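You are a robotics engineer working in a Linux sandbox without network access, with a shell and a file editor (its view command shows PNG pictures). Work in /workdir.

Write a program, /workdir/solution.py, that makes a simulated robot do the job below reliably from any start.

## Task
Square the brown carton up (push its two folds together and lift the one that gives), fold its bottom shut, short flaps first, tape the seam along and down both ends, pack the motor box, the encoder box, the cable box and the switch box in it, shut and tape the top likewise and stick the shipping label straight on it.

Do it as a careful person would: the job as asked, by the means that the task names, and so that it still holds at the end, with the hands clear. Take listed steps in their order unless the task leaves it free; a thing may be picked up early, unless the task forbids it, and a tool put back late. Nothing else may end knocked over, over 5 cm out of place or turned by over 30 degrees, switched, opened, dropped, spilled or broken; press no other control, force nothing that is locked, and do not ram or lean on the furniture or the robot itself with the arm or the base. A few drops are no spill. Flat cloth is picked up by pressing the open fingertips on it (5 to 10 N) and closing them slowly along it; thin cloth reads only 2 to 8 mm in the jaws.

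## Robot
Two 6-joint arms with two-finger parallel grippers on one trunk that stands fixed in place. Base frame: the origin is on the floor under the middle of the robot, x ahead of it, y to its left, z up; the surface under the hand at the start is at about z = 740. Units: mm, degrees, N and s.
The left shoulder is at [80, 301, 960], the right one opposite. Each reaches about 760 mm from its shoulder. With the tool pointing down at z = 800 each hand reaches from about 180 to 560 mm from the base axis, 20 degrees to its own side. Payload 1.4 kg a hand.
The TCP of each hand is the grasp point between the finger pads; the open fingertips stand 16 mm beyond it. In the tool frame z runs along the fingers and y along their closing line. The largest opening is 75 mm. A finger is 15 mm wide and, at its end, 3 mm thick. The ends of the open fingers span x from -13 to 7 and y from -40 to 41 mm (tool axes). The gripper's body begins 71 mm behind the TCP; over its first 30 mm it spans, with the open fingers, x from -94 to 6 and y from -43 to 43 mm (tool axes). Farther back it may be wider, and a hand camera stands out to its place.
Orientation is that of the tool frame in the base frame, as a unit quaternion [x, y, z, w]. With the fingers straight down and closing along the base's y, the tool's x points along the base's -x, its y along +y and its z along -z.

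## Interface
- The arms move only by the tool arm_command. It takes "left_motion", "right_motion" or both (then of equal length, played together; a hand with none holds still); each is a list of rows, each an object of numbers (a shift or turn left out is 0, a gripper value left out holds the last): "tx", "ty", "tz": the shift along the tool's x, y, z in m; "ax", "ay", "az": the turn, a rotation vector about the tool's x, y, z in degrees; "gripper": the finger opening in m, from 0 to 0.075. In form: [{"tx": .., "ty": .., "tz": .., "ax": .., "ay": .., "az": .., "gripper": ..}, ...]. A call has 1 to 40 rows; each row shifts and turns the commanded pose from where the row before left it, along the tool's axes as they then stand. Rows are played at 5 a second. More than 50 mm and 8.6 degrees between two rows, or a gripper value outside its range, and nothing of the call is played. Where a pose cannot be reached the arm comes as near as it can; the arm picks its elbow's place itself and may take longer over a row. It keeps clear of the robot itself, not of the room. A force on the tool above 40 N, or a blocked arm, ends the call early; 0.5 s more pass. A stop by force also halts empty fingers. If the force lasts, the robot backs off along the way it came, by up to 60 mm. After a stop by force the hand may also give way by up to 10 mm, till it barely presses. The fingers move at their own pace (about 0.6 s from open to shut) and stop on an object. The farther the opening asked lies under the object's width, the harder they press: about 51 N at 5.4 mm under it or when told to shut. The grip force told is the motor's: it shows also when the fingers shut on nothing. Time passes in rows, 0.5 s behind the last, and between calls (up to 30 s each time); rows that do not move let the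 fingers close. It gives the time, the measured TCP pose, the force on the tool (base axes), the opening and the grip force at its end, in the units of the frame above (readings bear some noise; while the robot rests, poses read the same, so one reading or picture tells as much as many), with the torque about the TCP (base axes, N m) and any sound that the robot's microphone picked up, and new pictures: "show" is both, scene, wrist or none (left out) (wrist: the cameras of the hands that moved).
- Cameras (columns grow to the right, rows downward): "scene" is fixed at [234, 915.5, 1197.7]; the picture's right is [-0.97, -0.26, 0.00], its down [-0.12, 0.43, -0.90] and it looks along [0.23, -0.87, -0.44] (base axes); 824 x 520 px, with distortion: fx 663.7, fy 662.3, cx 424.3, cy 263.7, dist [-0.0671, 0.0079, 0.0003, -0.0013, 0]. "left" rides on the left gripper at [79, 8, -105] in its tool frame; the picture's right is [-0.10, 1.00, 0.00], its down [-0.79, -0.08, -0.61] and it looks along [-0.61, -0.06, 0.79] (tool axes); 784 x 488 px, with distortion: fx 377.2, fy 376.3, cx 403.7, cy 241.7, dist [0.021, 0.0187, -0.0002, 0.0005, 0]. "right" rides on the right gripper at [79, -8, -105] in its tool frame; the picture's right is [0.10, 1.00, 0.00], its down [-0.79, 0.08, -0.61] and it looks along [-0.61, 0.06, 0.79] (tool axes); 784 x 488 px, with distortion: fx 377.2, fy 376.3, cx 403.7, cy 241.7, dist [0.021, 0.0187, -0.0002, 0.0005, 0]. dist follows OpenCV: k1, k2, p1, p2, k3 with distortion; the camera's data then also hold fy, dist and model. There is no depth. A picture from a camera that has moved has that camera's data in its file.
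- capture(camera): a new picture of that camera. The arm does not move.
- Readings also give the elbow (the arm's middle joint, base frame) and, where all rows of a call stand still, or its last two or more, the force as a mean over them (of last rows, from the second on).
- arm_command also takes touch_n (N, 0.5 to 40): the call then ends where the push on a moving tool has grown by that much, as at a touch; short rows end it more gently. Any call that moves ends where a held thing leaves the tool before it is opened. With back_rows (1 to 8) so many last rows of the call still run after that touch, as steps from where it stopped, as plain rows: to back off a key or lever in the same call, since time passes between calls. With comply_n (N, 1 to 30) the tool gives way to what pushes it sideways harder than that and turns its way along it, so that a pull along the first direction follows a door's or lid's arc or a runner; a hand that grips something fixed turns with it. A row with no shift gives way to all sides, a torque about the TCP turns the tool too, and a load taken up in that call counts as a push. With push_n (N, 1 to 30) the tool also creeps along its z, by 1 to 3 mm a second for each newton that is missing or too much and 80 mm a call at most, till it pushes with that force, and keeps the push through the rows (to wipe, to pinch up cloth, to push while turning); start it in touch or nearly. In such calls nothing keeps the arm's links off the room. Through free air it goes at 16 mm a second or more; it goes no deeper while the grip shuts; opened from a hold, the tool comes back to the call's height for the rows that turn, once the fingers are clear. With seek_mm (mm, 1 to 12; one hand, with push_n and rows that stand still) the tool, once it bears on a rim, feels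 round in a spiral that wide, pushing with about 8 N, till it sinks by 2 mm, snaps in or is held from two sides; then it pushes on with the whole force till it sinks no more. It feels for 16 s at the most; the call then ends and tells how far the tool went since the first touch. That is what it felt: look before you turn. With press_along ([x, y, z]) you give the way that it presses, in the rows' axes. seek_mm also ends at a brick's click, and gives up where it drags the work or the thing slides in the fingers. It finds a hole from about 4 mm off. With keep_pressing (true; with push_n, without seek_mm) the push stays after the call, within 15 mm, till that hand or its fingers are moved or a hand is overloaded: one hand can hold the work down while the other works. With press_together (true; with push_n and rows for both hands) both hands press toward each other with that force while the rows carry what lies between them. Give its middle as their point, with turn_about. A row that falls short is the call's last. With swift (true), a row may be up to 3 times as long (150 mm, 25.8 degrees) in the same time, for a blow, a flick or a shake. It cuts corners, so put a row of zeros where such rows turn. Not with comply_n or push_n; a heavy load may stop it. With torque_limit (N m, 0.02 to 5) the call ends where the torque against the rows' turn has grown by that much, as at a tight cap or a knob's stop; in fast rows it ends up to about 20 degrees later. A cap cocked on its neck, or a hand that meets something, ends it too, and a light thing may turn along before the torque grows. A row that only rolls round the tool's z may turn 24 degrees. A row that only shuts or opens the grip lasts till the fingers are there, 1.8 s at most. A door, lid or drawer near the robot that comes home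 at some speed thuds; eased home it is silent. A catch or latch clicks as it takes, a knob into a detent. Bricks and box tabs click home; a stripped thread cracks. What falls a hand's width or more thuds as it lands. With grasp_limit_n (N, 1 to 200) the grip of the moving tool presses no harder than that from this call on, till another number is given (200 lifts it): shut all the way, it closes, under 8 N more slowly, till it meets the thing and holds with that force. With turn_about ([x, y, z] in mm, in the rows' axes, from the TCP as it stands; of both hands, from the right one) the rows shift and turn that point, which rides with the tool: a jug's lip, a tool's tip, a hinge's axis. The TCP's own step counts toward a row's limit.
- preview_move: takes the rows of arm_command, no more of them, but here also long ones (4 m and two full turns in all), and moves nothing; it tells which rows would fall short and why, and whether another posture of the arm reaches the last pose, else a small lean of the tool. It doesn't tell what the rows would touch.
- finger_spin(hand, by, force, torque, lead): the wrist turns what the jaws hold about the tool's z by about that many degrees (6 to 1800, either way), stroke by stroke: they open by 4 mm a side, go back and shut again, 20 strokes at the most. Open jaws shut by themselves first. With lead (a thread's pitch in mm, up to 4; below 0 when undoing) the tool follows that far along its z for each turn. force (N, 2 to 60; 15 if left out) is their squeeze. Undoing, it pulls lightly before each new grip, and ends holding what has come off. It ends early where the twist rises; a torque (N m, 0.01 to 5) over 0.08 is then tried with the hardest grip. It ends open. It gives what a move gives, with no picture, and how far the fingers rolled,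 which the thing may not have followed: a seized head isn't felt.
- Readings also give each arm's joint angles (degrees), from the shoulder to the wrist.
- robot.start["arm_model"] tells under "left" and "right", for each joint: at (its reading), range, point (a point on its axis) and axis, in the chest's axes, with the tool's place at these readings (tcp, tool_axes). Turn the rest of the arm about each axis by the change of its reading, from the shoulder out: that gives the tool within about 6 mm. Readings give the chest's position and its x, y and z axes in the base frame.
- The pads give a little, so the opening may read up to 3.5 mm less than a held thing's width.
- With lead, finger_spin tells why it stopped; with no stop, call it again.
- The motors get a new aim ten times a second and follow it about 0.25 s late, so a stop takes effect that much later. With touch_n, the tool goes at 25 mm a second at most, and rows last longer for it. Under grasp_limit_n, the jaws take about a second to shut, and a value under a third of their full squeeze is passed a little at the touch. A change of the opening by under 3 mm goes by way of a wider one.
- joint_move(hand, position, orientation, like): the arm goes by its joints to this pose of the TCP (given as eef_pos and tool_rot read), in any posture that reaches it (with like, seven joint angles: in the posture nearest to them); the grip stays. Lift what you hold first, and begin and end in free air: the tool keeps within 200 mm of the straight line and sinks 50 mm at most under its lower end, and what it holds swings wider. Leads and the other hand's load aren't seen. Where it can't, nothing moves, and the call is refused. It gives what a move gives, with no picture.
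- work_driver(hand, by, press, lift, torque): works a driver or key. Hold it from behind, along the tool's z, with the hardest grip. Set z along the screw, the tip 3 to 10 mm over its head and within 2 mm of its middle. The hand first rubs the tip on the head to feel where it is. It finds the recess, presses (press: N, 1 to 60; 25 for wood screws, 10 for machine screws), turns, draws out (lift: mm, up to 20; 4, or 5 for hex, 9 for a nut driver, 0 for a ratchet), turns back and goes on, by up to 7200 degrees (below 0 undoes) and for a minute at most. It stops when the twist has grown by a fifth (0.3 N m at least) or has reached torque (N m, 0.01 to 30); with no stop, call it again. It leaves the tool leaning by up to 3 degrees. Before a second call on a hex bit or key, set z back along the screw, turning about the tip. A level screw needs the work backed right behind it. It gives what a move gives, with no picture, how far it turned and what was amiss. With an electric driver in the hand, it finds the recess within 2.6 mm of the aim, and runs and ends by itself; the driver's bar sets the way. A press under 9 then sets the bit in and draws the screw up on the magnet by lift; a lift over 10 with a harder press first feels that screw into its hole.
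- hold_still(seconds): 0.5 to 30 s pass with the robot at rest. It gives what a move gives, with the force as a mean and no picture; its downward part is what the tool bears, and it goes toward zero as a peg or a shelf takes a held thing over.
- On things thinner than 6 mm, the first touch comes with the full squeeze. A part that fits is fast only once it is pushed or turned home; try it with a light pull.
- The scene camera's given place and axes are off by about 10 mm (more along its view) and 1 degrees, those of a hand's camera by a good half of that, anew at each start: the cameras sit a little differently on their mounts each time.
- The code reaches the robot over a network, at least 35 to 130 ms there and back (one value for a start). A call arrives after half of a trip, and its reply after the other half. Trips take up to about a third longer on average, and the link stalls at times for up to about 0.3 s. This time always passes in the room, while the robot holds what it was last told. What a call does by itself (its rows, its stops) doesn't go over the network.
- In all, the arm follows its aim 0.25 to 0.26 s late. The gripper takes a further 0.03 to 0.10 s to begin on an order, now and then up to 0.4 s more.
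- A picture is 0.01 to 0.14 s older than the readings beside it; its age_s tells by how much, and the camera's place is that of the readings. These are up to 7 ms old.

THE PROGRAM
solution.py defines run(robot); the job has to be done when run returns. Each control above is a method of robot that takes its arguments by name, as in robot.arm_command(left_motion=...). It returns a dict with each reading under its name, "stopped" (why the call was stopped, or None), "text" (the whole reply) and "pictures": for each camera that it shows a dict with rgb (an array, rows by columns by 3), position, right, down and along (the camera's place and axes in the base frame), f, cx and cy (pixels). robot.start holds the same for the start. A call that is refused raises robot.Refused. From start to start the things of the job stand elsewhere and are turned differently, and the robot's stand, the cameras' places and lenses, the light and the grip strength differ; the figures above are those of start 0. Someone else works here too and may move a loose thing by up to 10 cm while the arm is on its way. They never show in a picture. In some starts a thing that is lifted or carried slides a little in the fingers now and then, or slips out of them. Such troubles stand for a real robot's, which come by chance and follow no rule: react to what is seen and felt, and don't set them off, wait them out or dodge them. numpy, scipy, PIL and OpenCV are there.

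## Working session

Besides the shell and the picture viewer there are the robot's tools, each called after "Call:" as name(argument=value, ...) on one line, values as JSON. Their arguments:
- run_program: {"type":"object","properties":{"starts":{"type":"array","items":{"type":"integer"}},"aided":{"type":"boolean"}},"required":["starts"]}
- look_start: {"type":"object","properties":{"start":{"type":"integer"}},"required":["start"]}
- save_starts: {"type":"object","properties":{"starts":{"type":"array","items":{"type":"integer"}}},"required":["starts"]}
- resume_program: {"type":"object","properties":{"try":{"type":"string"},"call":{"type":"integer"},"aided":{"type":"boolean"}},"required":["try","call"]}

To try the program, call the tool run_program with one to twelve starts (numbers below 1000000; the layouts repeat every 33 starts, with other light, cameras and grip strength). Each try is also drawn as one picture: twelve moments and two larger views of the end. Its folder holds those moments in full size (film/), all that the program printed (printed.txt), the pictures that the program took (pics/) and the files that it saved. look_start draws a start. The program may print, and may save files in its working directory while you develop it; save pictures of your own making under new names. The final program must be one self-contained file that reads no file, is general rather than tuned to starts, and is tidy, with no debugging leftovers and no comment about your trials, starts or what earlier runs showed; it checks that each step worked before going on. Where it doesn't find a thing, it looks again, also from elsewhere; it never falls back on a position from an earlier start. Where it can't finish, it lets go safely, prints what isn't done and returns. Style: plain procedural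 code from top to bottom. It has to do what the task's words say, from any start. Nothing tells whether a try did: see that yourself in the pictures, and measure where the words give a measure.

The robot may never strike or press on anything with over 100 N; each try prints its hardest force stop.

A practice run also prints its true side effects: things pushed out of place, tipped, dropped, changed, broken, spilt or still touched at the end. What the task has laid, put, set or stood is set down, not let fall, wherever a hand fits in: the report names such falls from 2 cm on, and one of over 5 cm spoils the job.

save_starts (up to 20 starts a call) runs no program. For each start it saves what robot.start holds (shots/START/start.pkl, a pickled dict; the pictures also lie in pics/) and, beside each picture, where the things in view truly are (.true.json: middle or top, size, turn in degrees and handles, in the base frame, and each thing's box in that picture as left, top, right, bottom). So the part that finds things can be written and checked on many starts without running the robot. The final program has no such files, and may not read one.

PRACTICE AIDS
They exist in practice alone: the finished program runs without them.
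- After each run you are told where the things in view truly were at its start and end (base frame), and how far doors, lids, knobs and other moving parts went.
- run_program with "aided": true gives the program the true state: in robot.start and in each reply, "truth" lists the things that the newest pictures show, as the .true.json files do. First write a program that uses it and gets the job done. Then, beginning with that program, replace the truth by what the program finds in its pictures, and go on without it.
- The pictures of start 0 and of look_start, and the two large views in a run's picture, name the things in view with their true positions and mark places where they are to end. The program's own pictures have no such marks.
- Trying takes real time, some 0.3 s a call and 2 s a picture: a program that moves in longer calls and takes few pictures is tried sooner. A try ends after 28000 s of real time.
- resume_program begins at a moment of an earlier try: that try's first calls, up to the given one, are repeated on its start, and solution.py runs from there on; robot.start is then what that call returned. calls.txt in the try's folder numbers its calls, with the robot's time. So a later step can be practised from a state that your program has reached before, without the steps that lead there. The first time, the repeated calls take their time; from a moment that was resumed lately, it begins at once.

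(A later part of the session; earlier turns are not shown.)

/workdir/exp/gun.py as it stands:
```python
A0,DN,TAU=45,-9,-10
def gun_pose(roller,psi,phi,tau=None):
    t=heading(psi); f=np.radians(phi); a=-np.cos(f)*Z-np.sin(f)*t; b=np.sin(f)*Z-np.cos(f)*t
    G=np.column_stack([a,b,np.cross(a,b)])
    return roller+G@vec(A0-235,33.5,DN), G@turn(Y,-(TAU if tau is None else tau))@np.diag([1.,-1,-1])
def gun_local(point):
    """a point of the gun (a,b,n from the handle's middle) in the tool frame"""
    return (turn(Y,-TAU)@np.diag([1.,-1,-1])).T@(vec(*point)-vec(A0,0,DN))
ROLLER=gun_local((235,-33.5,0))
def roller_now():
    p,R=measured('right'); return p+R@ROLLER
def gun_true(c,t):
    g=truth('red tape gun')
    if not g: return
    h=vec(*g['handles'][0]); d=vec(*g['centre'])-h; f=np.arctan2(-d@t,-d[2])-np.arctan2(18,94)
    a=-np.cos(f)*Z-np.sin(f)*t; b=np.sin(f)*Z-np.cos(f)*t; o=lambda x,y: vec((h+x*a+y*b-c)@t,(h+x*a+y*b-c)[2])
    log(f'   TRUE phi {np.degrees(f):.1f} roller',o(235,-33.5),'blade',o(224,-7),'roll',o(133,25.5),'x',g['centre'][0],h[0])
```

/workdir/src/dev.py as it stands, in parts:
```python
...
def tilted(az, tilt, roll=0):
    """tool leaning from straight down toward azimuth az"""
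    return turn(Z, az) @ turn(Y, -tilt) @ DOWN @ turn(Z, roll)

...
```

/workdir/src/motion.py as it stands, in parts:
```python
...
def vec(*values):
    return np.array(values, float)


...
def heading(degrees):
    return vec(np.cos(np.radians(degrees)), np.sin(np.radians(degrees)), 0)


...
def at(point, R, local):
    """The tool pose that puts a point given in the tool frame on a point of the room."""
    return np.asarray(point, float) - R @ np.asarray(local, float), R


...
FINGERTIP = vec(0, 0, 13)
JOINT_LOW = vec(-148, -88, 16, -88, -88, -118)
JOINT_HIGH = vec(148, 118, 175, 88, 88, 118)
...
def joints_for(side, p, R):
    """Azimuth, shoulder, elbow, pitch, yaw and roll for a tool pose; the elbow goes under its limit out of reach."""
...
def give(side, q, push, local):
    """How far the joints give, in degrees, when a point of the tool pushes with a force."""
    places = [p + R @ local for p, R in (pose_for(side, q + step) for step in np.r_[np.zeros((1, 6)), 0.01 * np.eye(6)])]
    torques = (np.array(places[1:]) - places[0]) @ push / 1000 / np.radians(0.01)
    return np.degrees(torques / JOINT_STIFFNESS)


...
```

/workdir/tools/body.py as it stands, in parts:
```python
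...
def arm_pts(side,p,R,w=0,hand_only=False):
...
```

View /tmp/a.png

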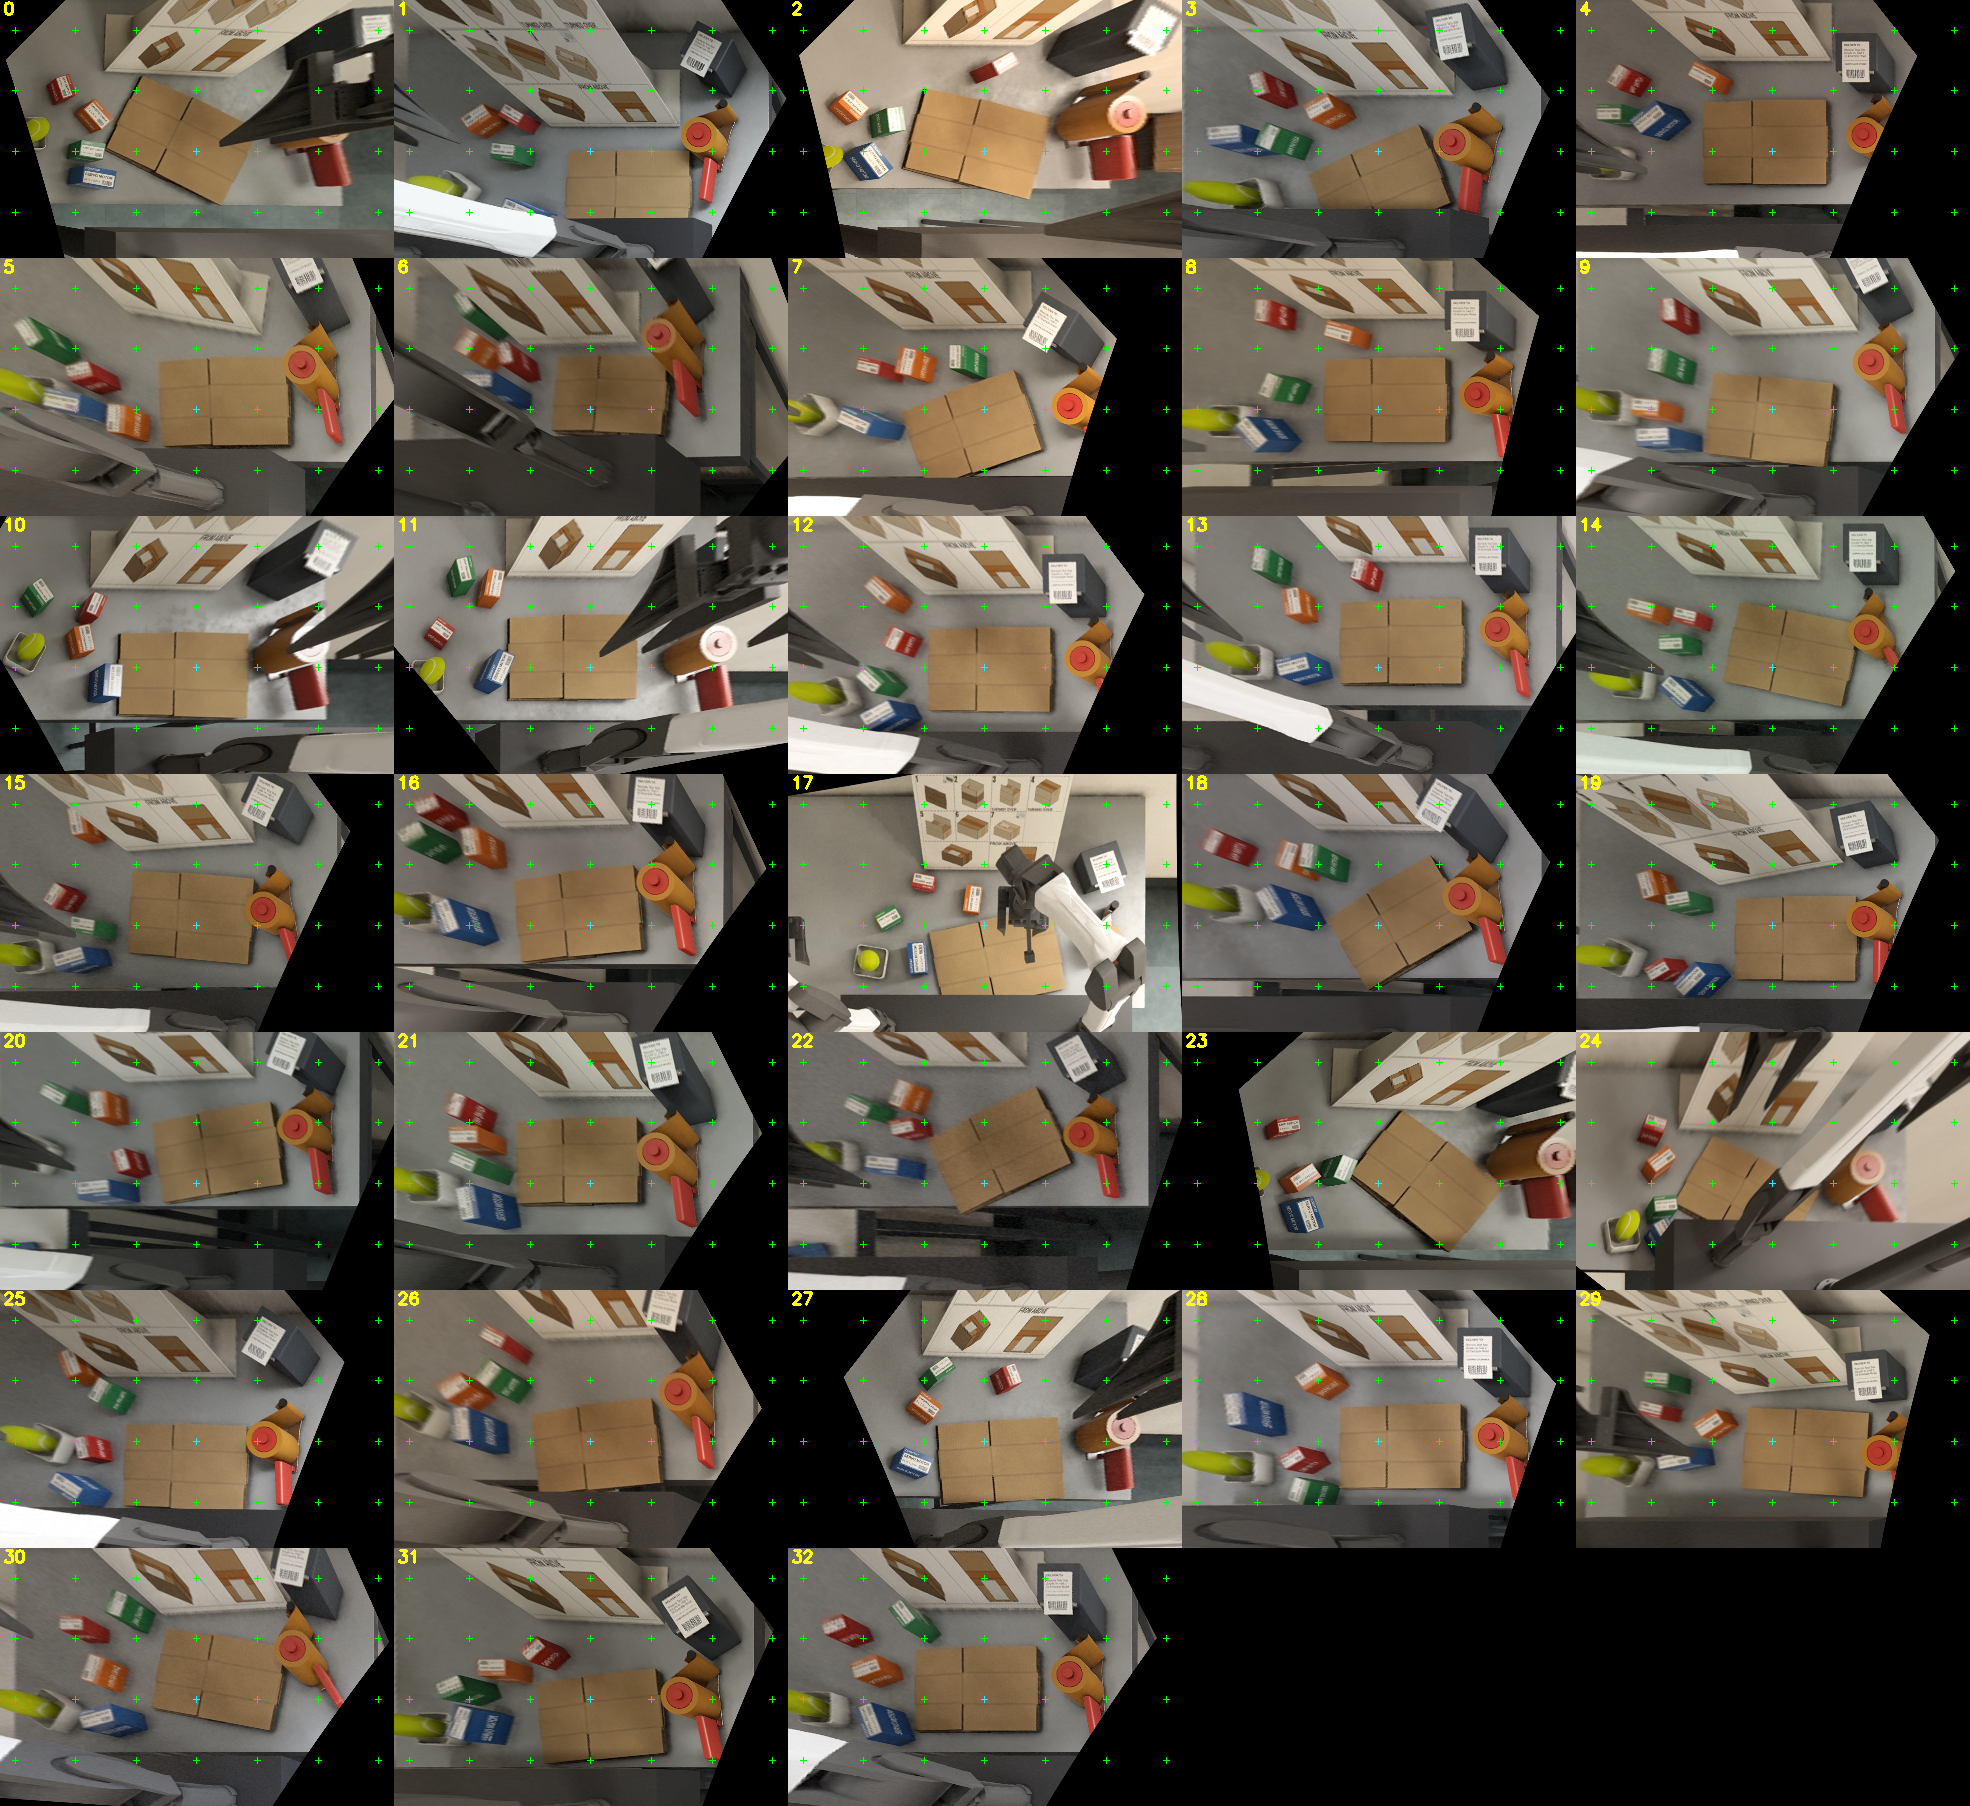

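```bash
cd /workdir; cat > tools/tapesearch.py <<'E'
exec(open('/workdir/tools/body.py').read()); exec(open('/workdir/exp/gun.py').read())
from scipy.optimize import minimize
import sys
def gun_pts(roller,psi,phi):
    t=heading(psi); f=np.radians(phi); a=-np.cos(f)*Z-np.sin(f)*t; b=np.sin(f)*Z-np.cos(f)*t; n=np.cross(a,b)
    P=[(x,0,k,12) for x in range(-50,70,15) for k in (-12,12)]
    P+=[(133+42*np.cos(w),25.5+42*np.sin(w),k,12) for w in np.linspace(0,6.28,14) for k in (-17,17)]
    P+=[(x,y,k,12) for x,y in ((235,-33.5),(215,-22),(195,-15),(170,-18),(200,10)) for k in (-17,0,17)]
    P=np.array(P,float); return np.c_[roller+np.outer(P[:,0]-235,a)+np.outer(P[:,1]+33.5,b)+np.outer(P[:,2],n),P[:,3]]
def path(c,psi):
    t=heading(psi)
    return [(c+s*t+z*Z,f,F) for s,z,f,F in ((-165,-60,0,(0,0)),(-136,-60,0,(5,0)),(-136,0,0,(3,0)),(-110,12,8,(0,-7)),(0,12,20,(0,-7)),(110,12,35,(0,-6)),(155,10,42,(0,0)),(150,-15,48,(0,0)),(136,-15,50,(-4,0)),(136,-58,52,(-4,0)),(215,-10,15,(0,0)))]
def rmargin(c,psi,tau):
    global TAU
    TAU=tau; t=heading(psi); m=[]
    for r,f,F in path(c,psi):
        P=gun_pose(r,psi,f,tau); q=joints_for('right',*P)
        q=q+give('right',q,4.2*Z,gun_local((110,5,-3)))+give('right',q,F[0]*t+F[1]*Z,gun_local((235,-33.5,0)))
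        m.append(min((q-JOINT_LOW).min(),(JOINT_HIGH-q).min()))
    return min(m)
if __name__=='__main__':
  for psi in (90,100,110,120,130,140):
    for tau in (-20,-10,0,10,20):
        print(psi,f'{tau:3d}',' | '.join(' '.join(f'{min(rmargin(vec(cx,cy,z),psi,tau) for z in (930,848)):4.0f}' for cy in (-120,-80,-40,0,40)) for cx in (350,400,450)))
E
python3 tools/tapesearch.py
```

```text
90 -20  -83  -81  -73  -65  -59 |  -53  -53  -51  -49  -46 |  -40  -40  -39  -38  -36
90 -10  -16  -20  -24  -26  -31 |  -17  -18  -19  -19  -40 |  -13  -14  -14  -22  -53
90   0   -1   -1    0  -21  -53 |    7    7    5  -32  -63 |   15   14  -15  -45  -76
90  10    2  -14  -46  -82 -121 |    7  -13  -44  -76 -113 |   12  -22  -51  -83 -118
90  20  -48  -84 -122 -163 -206 |  -40  -76 -114 -154 -197 |  -43  -75 -112 -151 -193
100 -20  -60  -60  -57  -53  -49 |  -43  -43  -42  -40  -38 |  -33  -33  -32  -31  -29
100 -10  -18  -17  -18  -19  -19 |  -14  -14  -14  -14  -13 |   -9   -9   -9   -9  -16
100   0    3    4    5    7  -21 |   12   13   14   14  -28 |   16   16   15   -8  -38
100  10    7    6    3  -32  -64 |   12   11   -4  -33  -64 |   18   16  -12  -40  -71
100  20    5  -30  -64  -99 -137 |    7  -24  -55  -90 -127 |   11  -27  -57  -89 -125
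110 -20  -48  -48  -46  -43  -40 |  -37  -36  -35  -33  -31 |  -28  -27  -26  -25  -23
110 -10  -17  -16  -15  -14  -14 |  -12  -11  -10  -10   -9 |   -6   -6   -5   -4   -3
110   0   10    9   11   14   14 |   16   16   16   16   15 |   19   18   18   18   12
110  10   11   11   10   10  -22 |   18   17   16   15  -23 |   24   23   21    9  -29
110  20    7    7  -14  -44  -75 |   12   11  -10  -39  -70 |   17   15  -12  -40  -71
120 -20  -42  -40  -38  -36  -33 |  -32  -31  -29  -27  -25 |  -23  -22  -21  -19  -17
120 -10  -15  -13  -12  -11   -9 |   -8   -8   -7   -6   -4 |   -2   -2   -1    0    1
120   0   15   16   16   16   16 |   14   18   18   18   18 |   15   21   21   21   22
120  10   16   16   16   16   16 |   23   23   22   22   21 |   31   29   28   27   26
120  20   10   10   10   10  -27 |   16   16   15   15  -23 |   23   21   20   17  -24
130 -20  -38  -36  -33  -30  -27 |  -29  -27  -25  -22  -20 |  -26  -19  -16  -14  -12
130 -10  -14  -11   -9   -7   -6 |  -13   -6   -3   -2   -0 |  -11   -5    1    5    6
130   0    7   12   18   18   18 |    6   12   17   21   22 |    6   12   17   23   27
130  10   21   21   22   22   22 |   29   29   29   28   28 |   26   31   36   35   34
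130  20   14   14   15   15   15 |   21   21   21   21   20 |   29   28   27   26   26
140 -20  -44  -33  -29  -26  -22 |  -42  -32  -24  -18  -15 |  -39  -30  -22  -15   -8
140 -10  -24  -16   -9   -4   -2 |  -24  -16   -9   -2    4 |  -22  -15   -8   -2    5
140   0   -1    4   10   15   21 |   -3    3    8   14   20 |   -3    2    8   14   19
140  10   24   27   28   28   29 |   20   24   28   33   36 |   17   21   26   31   37
140  20   18   19   20   21   21 |   27   27   27   27   27 |   31   35   34   34   33
```

```bash
cd /workdir; cat > tools/tapesearch2.py <<'E'
__name__='x'
exec(open('/workdir/tools/tapesearch.py').read())
def path(c,psi,f0=0):
    t=heading(psi)
    return [(c+s*t+z*Z,f,F) for s,z,f,F in ((-165,-60,f0,(0,0)),(-136,-60,f0,(5,0)),(-136,0,f0,(3,0)),(-110,12,f0+8,(0,-7)),(0,12,20,(0,-7)),(110,12,35,(0,-6)),(155,10,42,(0,0)),(150,-15,48,(0,0)),(136,-15,50,(-4,0)),(136,-58,52,(-4,0)),(215,-10,15,(0,0)))]
def hold_search(c,psi,tau):
    global TAU
    TAU=tau; t=heading(psi); n=np.cross(Z,t)
    W=path(c,psi)[4:]; W=W+[((a[0]+b[0])/2,(a[1]+b[1])/2,0) for a,b in zip(W,W[1:])]
    B=np.concatenate([np.r_[arm_pts('right',*gun_pose(r,psi,f,tau),22)[::3],gun_pts(r,psi,f)] for r,f,F in W])
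    trees=[(cKDTree(B[B[:,3]==r,:3]),r) for r in np.unique(B[:,3])]
    def ev(x):
        s,v,az,tilt,roll=x; P=at(c+s*t-v*n,tilted(az,tilt,roll),FINGERTIP); A=arm_pts('left',*P,0); A=np.r_[A[:-120:4],A[-120:]]
        g=min((T.query(A[:,:3])[0]-A[:,3]-r).min() for T,r in trees)
        q=joints_for('left',*P); q=q+give('left',q,-10*Z,FINGERTIP); m=min((q-JOINT_LOW).min(),(JOINT_HIGH-q).min())
        low=(A[:,2]-A[:,3])[np.linalg.norm(A[:,:3]-P[0],axis=1)>50].min()-c[2]
        return g,m,low
    def cost(x):
        g,m,low=ev(x); return -min(g,2*m,60)+max(0,abs(x[0])-100)*3+max(0,x[1]-68)*5+max(0,10-low)*3+max(0,x[3]-55)*3
    best=min((minimize(cost,vec(s,65,az,tl,ro),method='Nelder-Mead',options={'maxfev':250,'initial_simplex':vec(s,65,az,tl,ro)+np.r_[np.zeros((1,5)),np.diag([40,-5,25,10,40])]}) for s,az,tl,ro in ((60,-70,35,0),(0,-60,40,60),(60,-80,30,-70))),key=lambda r:r.fun)
    return best.x,ev(best.x)
import sys
if sys.argv[1]=='r':
  for psi in (140,150,165,180):
    for tau,f0 in ((10,0),(20,0),(30,0),(20,-20)):
        _p=path; 
        def rm(c):
            global TAU
            TAU=tau; t=heading(psi); m=[]
            for r,f,F in path(c,psi,f0):
                q=joints_for('right',*gun_pose(r,psi,f,tau)); q=q+give('right',q,4.2*Z,gun_local((110,5,-3)))+give('right',q,F[0]*t+F[1]*Z,gun_local((235,-33.5,0)))
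                m.append(min((q-JOINT_LOW).min(),(JOINT_HIGH-q).min()))
            return min(m)
        print(psi,f'{tau:3d} {f0:3d}',' | '.join(' '.join(f'{min(rm(vec(cx,cy,z)) for z in (930,848)):4.0f}' for cy in (-80,-40,0,40)) for cx in (350,400,450)))
else:
  for psi,tau in ((100,0),(120,10),(135,10),(150,15),(170,25)):
    for cx,cy in ((360,-60),(360,20),(450,-60),(450,20)):
        x,e=hold_search(vec(cx,cy,930),psi,tau); print(psi,cx,cy,x,np.array(e),flush=True)
E
(python3 tools/tapesearch2.py r > /tmp/r.txt &  timeout 500 python3 tools/tapesearch2.py h; wait; cat /tmp/r.txt)
```

```text
100 360 -60 [ 52.6  65.5 -50.5  26.4 -69.7] [-26.8  40.8  -6. ]
100 360 20 [ 66.3  67.  -49.4  36.5 -53.3] [-28.   54.7  -6. ]
100 450 -60 [ 90.9  65.2 -68.3  37.2   8.1] [-28.8  39.8  -6. ]
100 450 20 [  94.3   59.6  -65.6   31.4 -128.6] [-33.5  38.1  -6. ]
120 360 -60 [  99.9   67.9  -87.4   50.9 -140. ] [-5.6 44.9 -6. ]
120 360 20 [ 39.1  63.4 -62.2  36.2  19.6] [-29.4  50.8  -6. ]
120 450 -60 [100.   65.  -79.8  30.2 -69.6] [-32.2  28.5  -6. ]
120 450 20 [ 69.4  65.7 -65.6  32.   33.3] [-29.2  39.2  -6. ]
135 360 -60 [ 79.2  68.  -87.1  55.  -53.9] [44.7 46.2 -6. ]
135 360 20 [100.   68.  -78.6  49.  -69.5] [-0.5 49.1 -6. ]
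135 450 -60 [ 99.9  66.6 -89.8  55.  -84.3] [33.7 43.4 -6. ]
135 450 20 [  88.6   63.6  -72.3   32.4 -142.3] [-17.2  37.9  -6. ]
150 360 -60 [ 23.   68.  -84.   46.5 -66.6] [44.9 55.7 -6. ]
150 360 20 [ 23.   68.  -84.   46.5 -66.6] [44.9 48.7 -6. ]
150 450 -60 [ 78.   68.  -87.2  52.  -68.8] [44.9 47.8 -6. ]
150 450 20 [ 78.8  68.  -71.   54.4 -50. ] [45.2 47.9 -6. ]
170 360 -60 [ 77.6  68.  -79.4  38.8 -84.6] [44.7 51.9 -6. ]
170 360 20 [ 77.6  68.  -79.4  38.8 -84.6] [44.7 47.3 -6. ]
170 450 -60 [ 77.6  68.  -79.4  38.8 -84.6] [44.7 49.3 -6. ]
170 450 20 [ 77.6  68.  -79.4  38.8 -84.6] [44.7 44.8 -6. ]
140  10   0   27   28   28   29 |   24   28   33   36 |   21   26   31   37
140  20   0   19   20   21   21 |   27   27   27   27 |   35   34   34   33
140  30   0   15   15   16   16 |   21   21   21   21 |   27   27   26   20
140  20 -20   19   20   21   21 |   22   27   27   27 |   13   21   24   23
150  10   0   20   23   27   31 |   16   19   23   28 |   13   17   21   26
150  20   0   24   25   27   28 |   26   33   34   35 |   26   33   31   27
150  30   0   18   19   20   21 |   26   26   27   26 |  -13  -13  -15  -20
150  20 -20   17   21   25   28 |   -3   16   20   19 |  -37  -32  -29  -30
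165  10   0   -0    8   14   17 |   -2    6   11   14 |   -1    6    9    1
165  20   0    8   16   24   32 |    5   13   20   11 |  -28  -27  -28  -33
165  30   0   14   21   22   13 |  -22  -22  -24  -30 |  -56  -56  -58  -63
165  20 -20  -26  -18  -16  -17 |  -63  -55  -53  -53 | -105  -97  -94  -94
180  10   0  -11  -11   -3    5 |  -17  -11   -9  -14 |  -55  -47  -47  -51
180  20   0  -10   -7   -7  -12 |  -45  -42  -42  -46 |  -84  -80  -80  -84
180  30   0  -30  -31  -34  -40 |  -65  -66  -69  -75 | -104 -104 -107 -113
180  20 -20  -88  -81  -79  -80 | -133 -127 -124 -124 | -183 -177 -173 -173
```

```bash
cd /workdir; ls; cat src/motion.py
```

```text
__pycache__
exp
pics
runs
shots
solution.py
src
start0
tools
import numpy as np
import cv2
from scipy.optimize import least_squares
from scipy.spatial.transform import Rotation

# ---------------------------------------------------------------- geometry

X, Y, Z = np.eye(3)
DOWN = np.diag([-1.0, 1.0, -1.0])
TABLE = 740.0
SIDES = ("left", "right")
SIGN = {"left": 1.0, "right": -1.0}
OTHER = {"left": "right", "right": "left"}


class Failed(Exception):
    """A step of the job did not work and cannot be put right."""


def vec(*values):
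    return np.array(values, float)


def unit(v):
    return v / np.linalg.norm(v)


def turn(axis, degrees):
    return Rotation.from_rotvec(unit(np.asarray(axis, float)) * np.radians(degrees)).as_matrix()


def rotvec(R):
    return np.degrees(Rotation.from_matrix(R).as_rotvec())


def from_rotvec(degrees):
    return Rotation.from_rotvec(np.radians(degrees)).as_matrix()


def heading(degrees):
    return vec(np.cos(np.radians(degrees)), np.sin(np.radians(degrees)), 0)


def bearing(v):
    return np.degrees(np.arctan2(v[1], v[0]))


def wrap(degrees, period=360.0):
    return (degrees + period / 2) % period - period / 2


def tool(along, camera_side):
    """Tool orientation with the fingers along one direction and the camera toward another."""
    z = unit(np.asarray(along, float))
    x = unit(camera_side - z * np.dot(camera_side, z))
    return np.column_stack([x, np.cross(z, x), z])


def at(point, R, local):
    """The tool pose that puts a point given in the tool frame on a point of the room."""
    return np.asarray(point, float) - R @ np.asarray(local, float), R


# ---------------------------------------------------------------- arm model

SHOULDER = {"left": vec(60, 300, 960), "right": vec(60, -300, 960)}
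UPPER_ARM, FOREARM, FOREARM_BEND, WRIST_LINK, HAND, TCP_OFFSET = 264.0, 252.2, 13.75, 74.0, 166.3, 44.0
FINGERTIP = vec(0, 0, 13)
JOINT_LOW = vec(-148, -88, 16, -88, -88, -118)
JOINT_HIGH = vec(148, 118, 175, 88, 88, 118)
JOINT_STIFFNESS = vec(80, 80, 80, 10, 10, 10)  # N m per radian


def joints_for(side, p, R):
    """Azimuth, shoulder, elbow, pitch, yaw and roll for a tool pose; the elbow goes under its limit out of reach."""
    w = p - HAND * R[:, 2] - TCP_OFFSET * R[:, 0] - SHOULDER[side]
    azimuth = bearing(w)
    out, across, z = heading(azimuth), heading(azimuth + 90), R[:, 2]
    slope = (np.arctan2(z @ out, z[2]) + np.pi / 4) % (2 * np.pi) - np.pi / 4
    x0 = np.cross(across, np.sin(slope) * out + np.cos(slope) * Z)
    roll = np.arctan2(R[:, 0] @ np.cross(z, x0), R[:, 0] @ x0)
    a = w @ out - 20 - WRIST_LINK * np.sin(slope)
    b = w[2] - WRIST_LINK * np.cos(slope)
    c = (a * a + b * b - UPPER_ARM ** 2 - FOREARM ** 2) / (2 * UPPER_ARM * FOREARM)
    bend = np.arccos(np.clip(c, -1, 1))
    shoulder = np.degrees(np.arctan2(a, b) - np.arctan2(FOREARM * np.sin(bend), UPPER_ARM + FOREARM * np.cos(bend)))
    elbow = np.degrees(bend) + FOREARM_BEND
    return vec(azimuth, shoulder, elbow - 100 * max(c - 1, 0), np.degrees(slope) - shoulder - elbow,
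               np.degrees(np.arcsin(np.clip(z @ across, -1, 1))), np.degrees(roll))


def pose_for(side, q):
    def link(angle):
        return np.sin(np.radians(angle)) * heading(q[0]) + np.cos(np.radians(angle)) * Z

    slope = q[1] + q[2] + q[3]
    w = (SHOULDER[side] + 20 * heading(q[0]) + UPPER_ARM * link(q[1])
         + FOREARM * link(q[1] + q[2] - FOREARM_BEND) + WRIST_LINK * link(slope))
    R = turn(Z, q[0]) @ turn(Y, slope) @ turn(X, -q[4]) @ turn(Z, q[5])
    return w + HAND * R[:, 2] + TCP_OFFSET * R[:, 0], R


def margin(side, p, R):
    """Degrees that the tightest joint has left at a tool pose; negative out of reach."""
    q = joints_for(side, p, R) - state["offset"][side]
    return min((q - JOINT_LOW).min(), (JOINT_HIGH - q).min())


def give(side, q, push, local):
    """How far the joints give, in degrees, when a point of the tool pushes with a force."""
    places = [p + R @ local for p, R in (pose_for(side, q + step) for step in np.r_[np.zeros((1, 6)), 0.01 * np.eye(6)])]
    torques = (np.array(places[1:]) - places[0]) @ push / 1000 / np.radians(0.01)
    return np.degrees(torques / JOINT_STIFFNESS)


def pressing(side, pose, push, local=FINGERTIP):
    """The pose to ask of the soft arm so that it stands at this pose while a point of the tool pushes with a force."""
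    check_reach(side, [pose])
    q = joints_for(side, *pose)
    return pose_for(side, q + give(side, q, push, local))


# ---------------------------------------------------------------- motion

state = {"robot": None, "reading": None, "aim": {}, "sent": {}, "load": {side: None for side in SIDES},
         "offset": {side: np.zeros(6) for side in SIDES}}


def read_pose(side):
    r = state["reading"]
    return np.array(r[side + "_eef_pos"], float), Rotation.from_quat(r[side + "_tool_rot"]).as_matrix()


def read_joints(side):
    a, s = state["reading"][side + "_joint angles"], SIGN[side]
    return vec(-s * a[0], a[1], a[3], a[4], s * (a[5] - 90), -s * a[6])


def measured(side):
    """Where the tool truly is: the motors' readings, corrected by the calibrated joint offsets."""
    return pose_for(side, read_joints(side) + state["offset"][side])


def resync(side):
    state["aim"][side], state["sent"][side] = measured(side), read_pose(side)


def opening(side):
    return state["reading"][side + "_gripper_width"]


def force(side):
    r = state["reading"]
    return np.array(r.get(side + "_mean force", r[side + "_wrist_force"]), float)


def aim(side):
    return state["aim"][side]


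def begin(robot):
    state["robot"], state["reading"] = robot, robot.start
    for side in SIDES:
        state["offset"][side] = np.zeros(6)
        resync(side)


def between(a, b, t):
    return a[0] + t * (b[0] - a[0]), a[1] @ from_rotvec(t * rotvec(a[1].T @ b[1]))


def check_reach(side, poses):
    for p, R in poses:
        if margin(side, p, R) < -6:
            raise Failed(f"the {side} hand cannot reach {np.round(p)}")


def play(paths, grips=None, **options):
    """Play one pose per row for each hand in paths; returns why the robot stopped, or None."""
    for side, path in paths.items():
        check_reach(side, path)
    count = len(next(iter(paths.values())))
    for first in range(0, count, 40):
        motions = {}
        for side, path in paths.items():
            rows, (p, R) = [], state["sent"][side]
            for pose in path[first:first + 40]:
                q = joints_for(side, *pose)
                if state["load"][side]:
                    q = q + give(side, q, *state["load"][side])
                p2, R2 = pose_for(side, q - state["offset"][side])
                step = np.r_[R.T @ (p2 - p) / 1000, rotvec(R.T @ R2)]
                rows.append(dict(zip(("tx", "ty", "tz", "ax", "ay", "az"), map(float, step))))
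                p, R = p2, R2
            if grips and side in grips:
                rows[0]["gripper"] = float(np.clip(grips[side], 0, 75)) / 1000
            motions[side + "_motion"] = rows
            state["aim"][side], state["sent"][side] = pose, (p, R)
        state["reading"] = state["robot"].arm_command(**motions, **options)
        why = state["reading"]["stopped"] or ("out of reach" if "out of reach" in state["reading"]["text"] else None)
        if why:
            for side in paths:
                resync(side)
            return why
    return None


def move(speed=200, spin=39, grips=None, **arguments):
    """Move hands in straight lines through their waypoints, in step; speed in mm/s, spin in degrees/s."""
    ways = {side: arguments.pop(side) for side in SIDES if side in arguments}
    ways = {side: [aim(side)] + (way if isinstance(way, list) else [way]) for side, way in ways.items()}
    paths = {side: [] for side in ways}
    for k in range(1, max(map(len, ways.values()))):
        legs = {side: (way[min(k - 1, len(way) - 1)], way[min(k, len(way) - 1)]) for side, way in ways.items()}
        seconds = max(max(np.linalg.norm(b[0] - a[0]) / speed, np.linalg.norm(rotvec(a[1].T @ b[1])) / spin)
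                      for a, b in legs.values())
        count = max(1, int(np.ceil(seconds * 5)))
        for side, (a, b) in legs.items():
            paths[side] += [between(a, b, (i + 1) / count) for i in range(count)]
    return play(paths, grips, **arguments)


def swing(grips=None, **goals):
    """Move hands to their goals with every joint turning evenly."""
    for side, goal in goals.items():
        check_reach(side, [goal])
    ends = {side: (joints_for(side, *aim(side)), joints_for(side, *goal)) for side, goal in goals.items()}
    ways = {side: [pose_for(side, a + (b - a) * t) for t in np.linspace(0, 1, 61)[1:-1]] + [goals[side]]
            for side, (a, b) in ends.items()}
    paths, last = {side: [] for side in ways}, {side: aim(side) for side in ways}
    for k in range(60):
        far = k == 59 or any(np.linalg.norm(way[k + 1][0] - last[side][0]) > 45
                             or np.linalg.norm(rotvec(last[side][1].T @ way[k + 1][1])) > 7.8 for side, way in ways.items())
        if far:
            for side, way in ways.items():
                paths[side].append(way[k])
                last[side] = way[k]
    return move(speed=232, spin=40.5, grips=grips, **paths)


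def grip(rows=1, **widths):
    options = {key: widths.pop(key) for key in list(widths) if key not in SIDES}
    return play({side: [aim(side)] * rows for side in widths}, widths, **options)


def picture(camera):
    return state["robot"].capture(camera=camera)["pictures"][camera]
```

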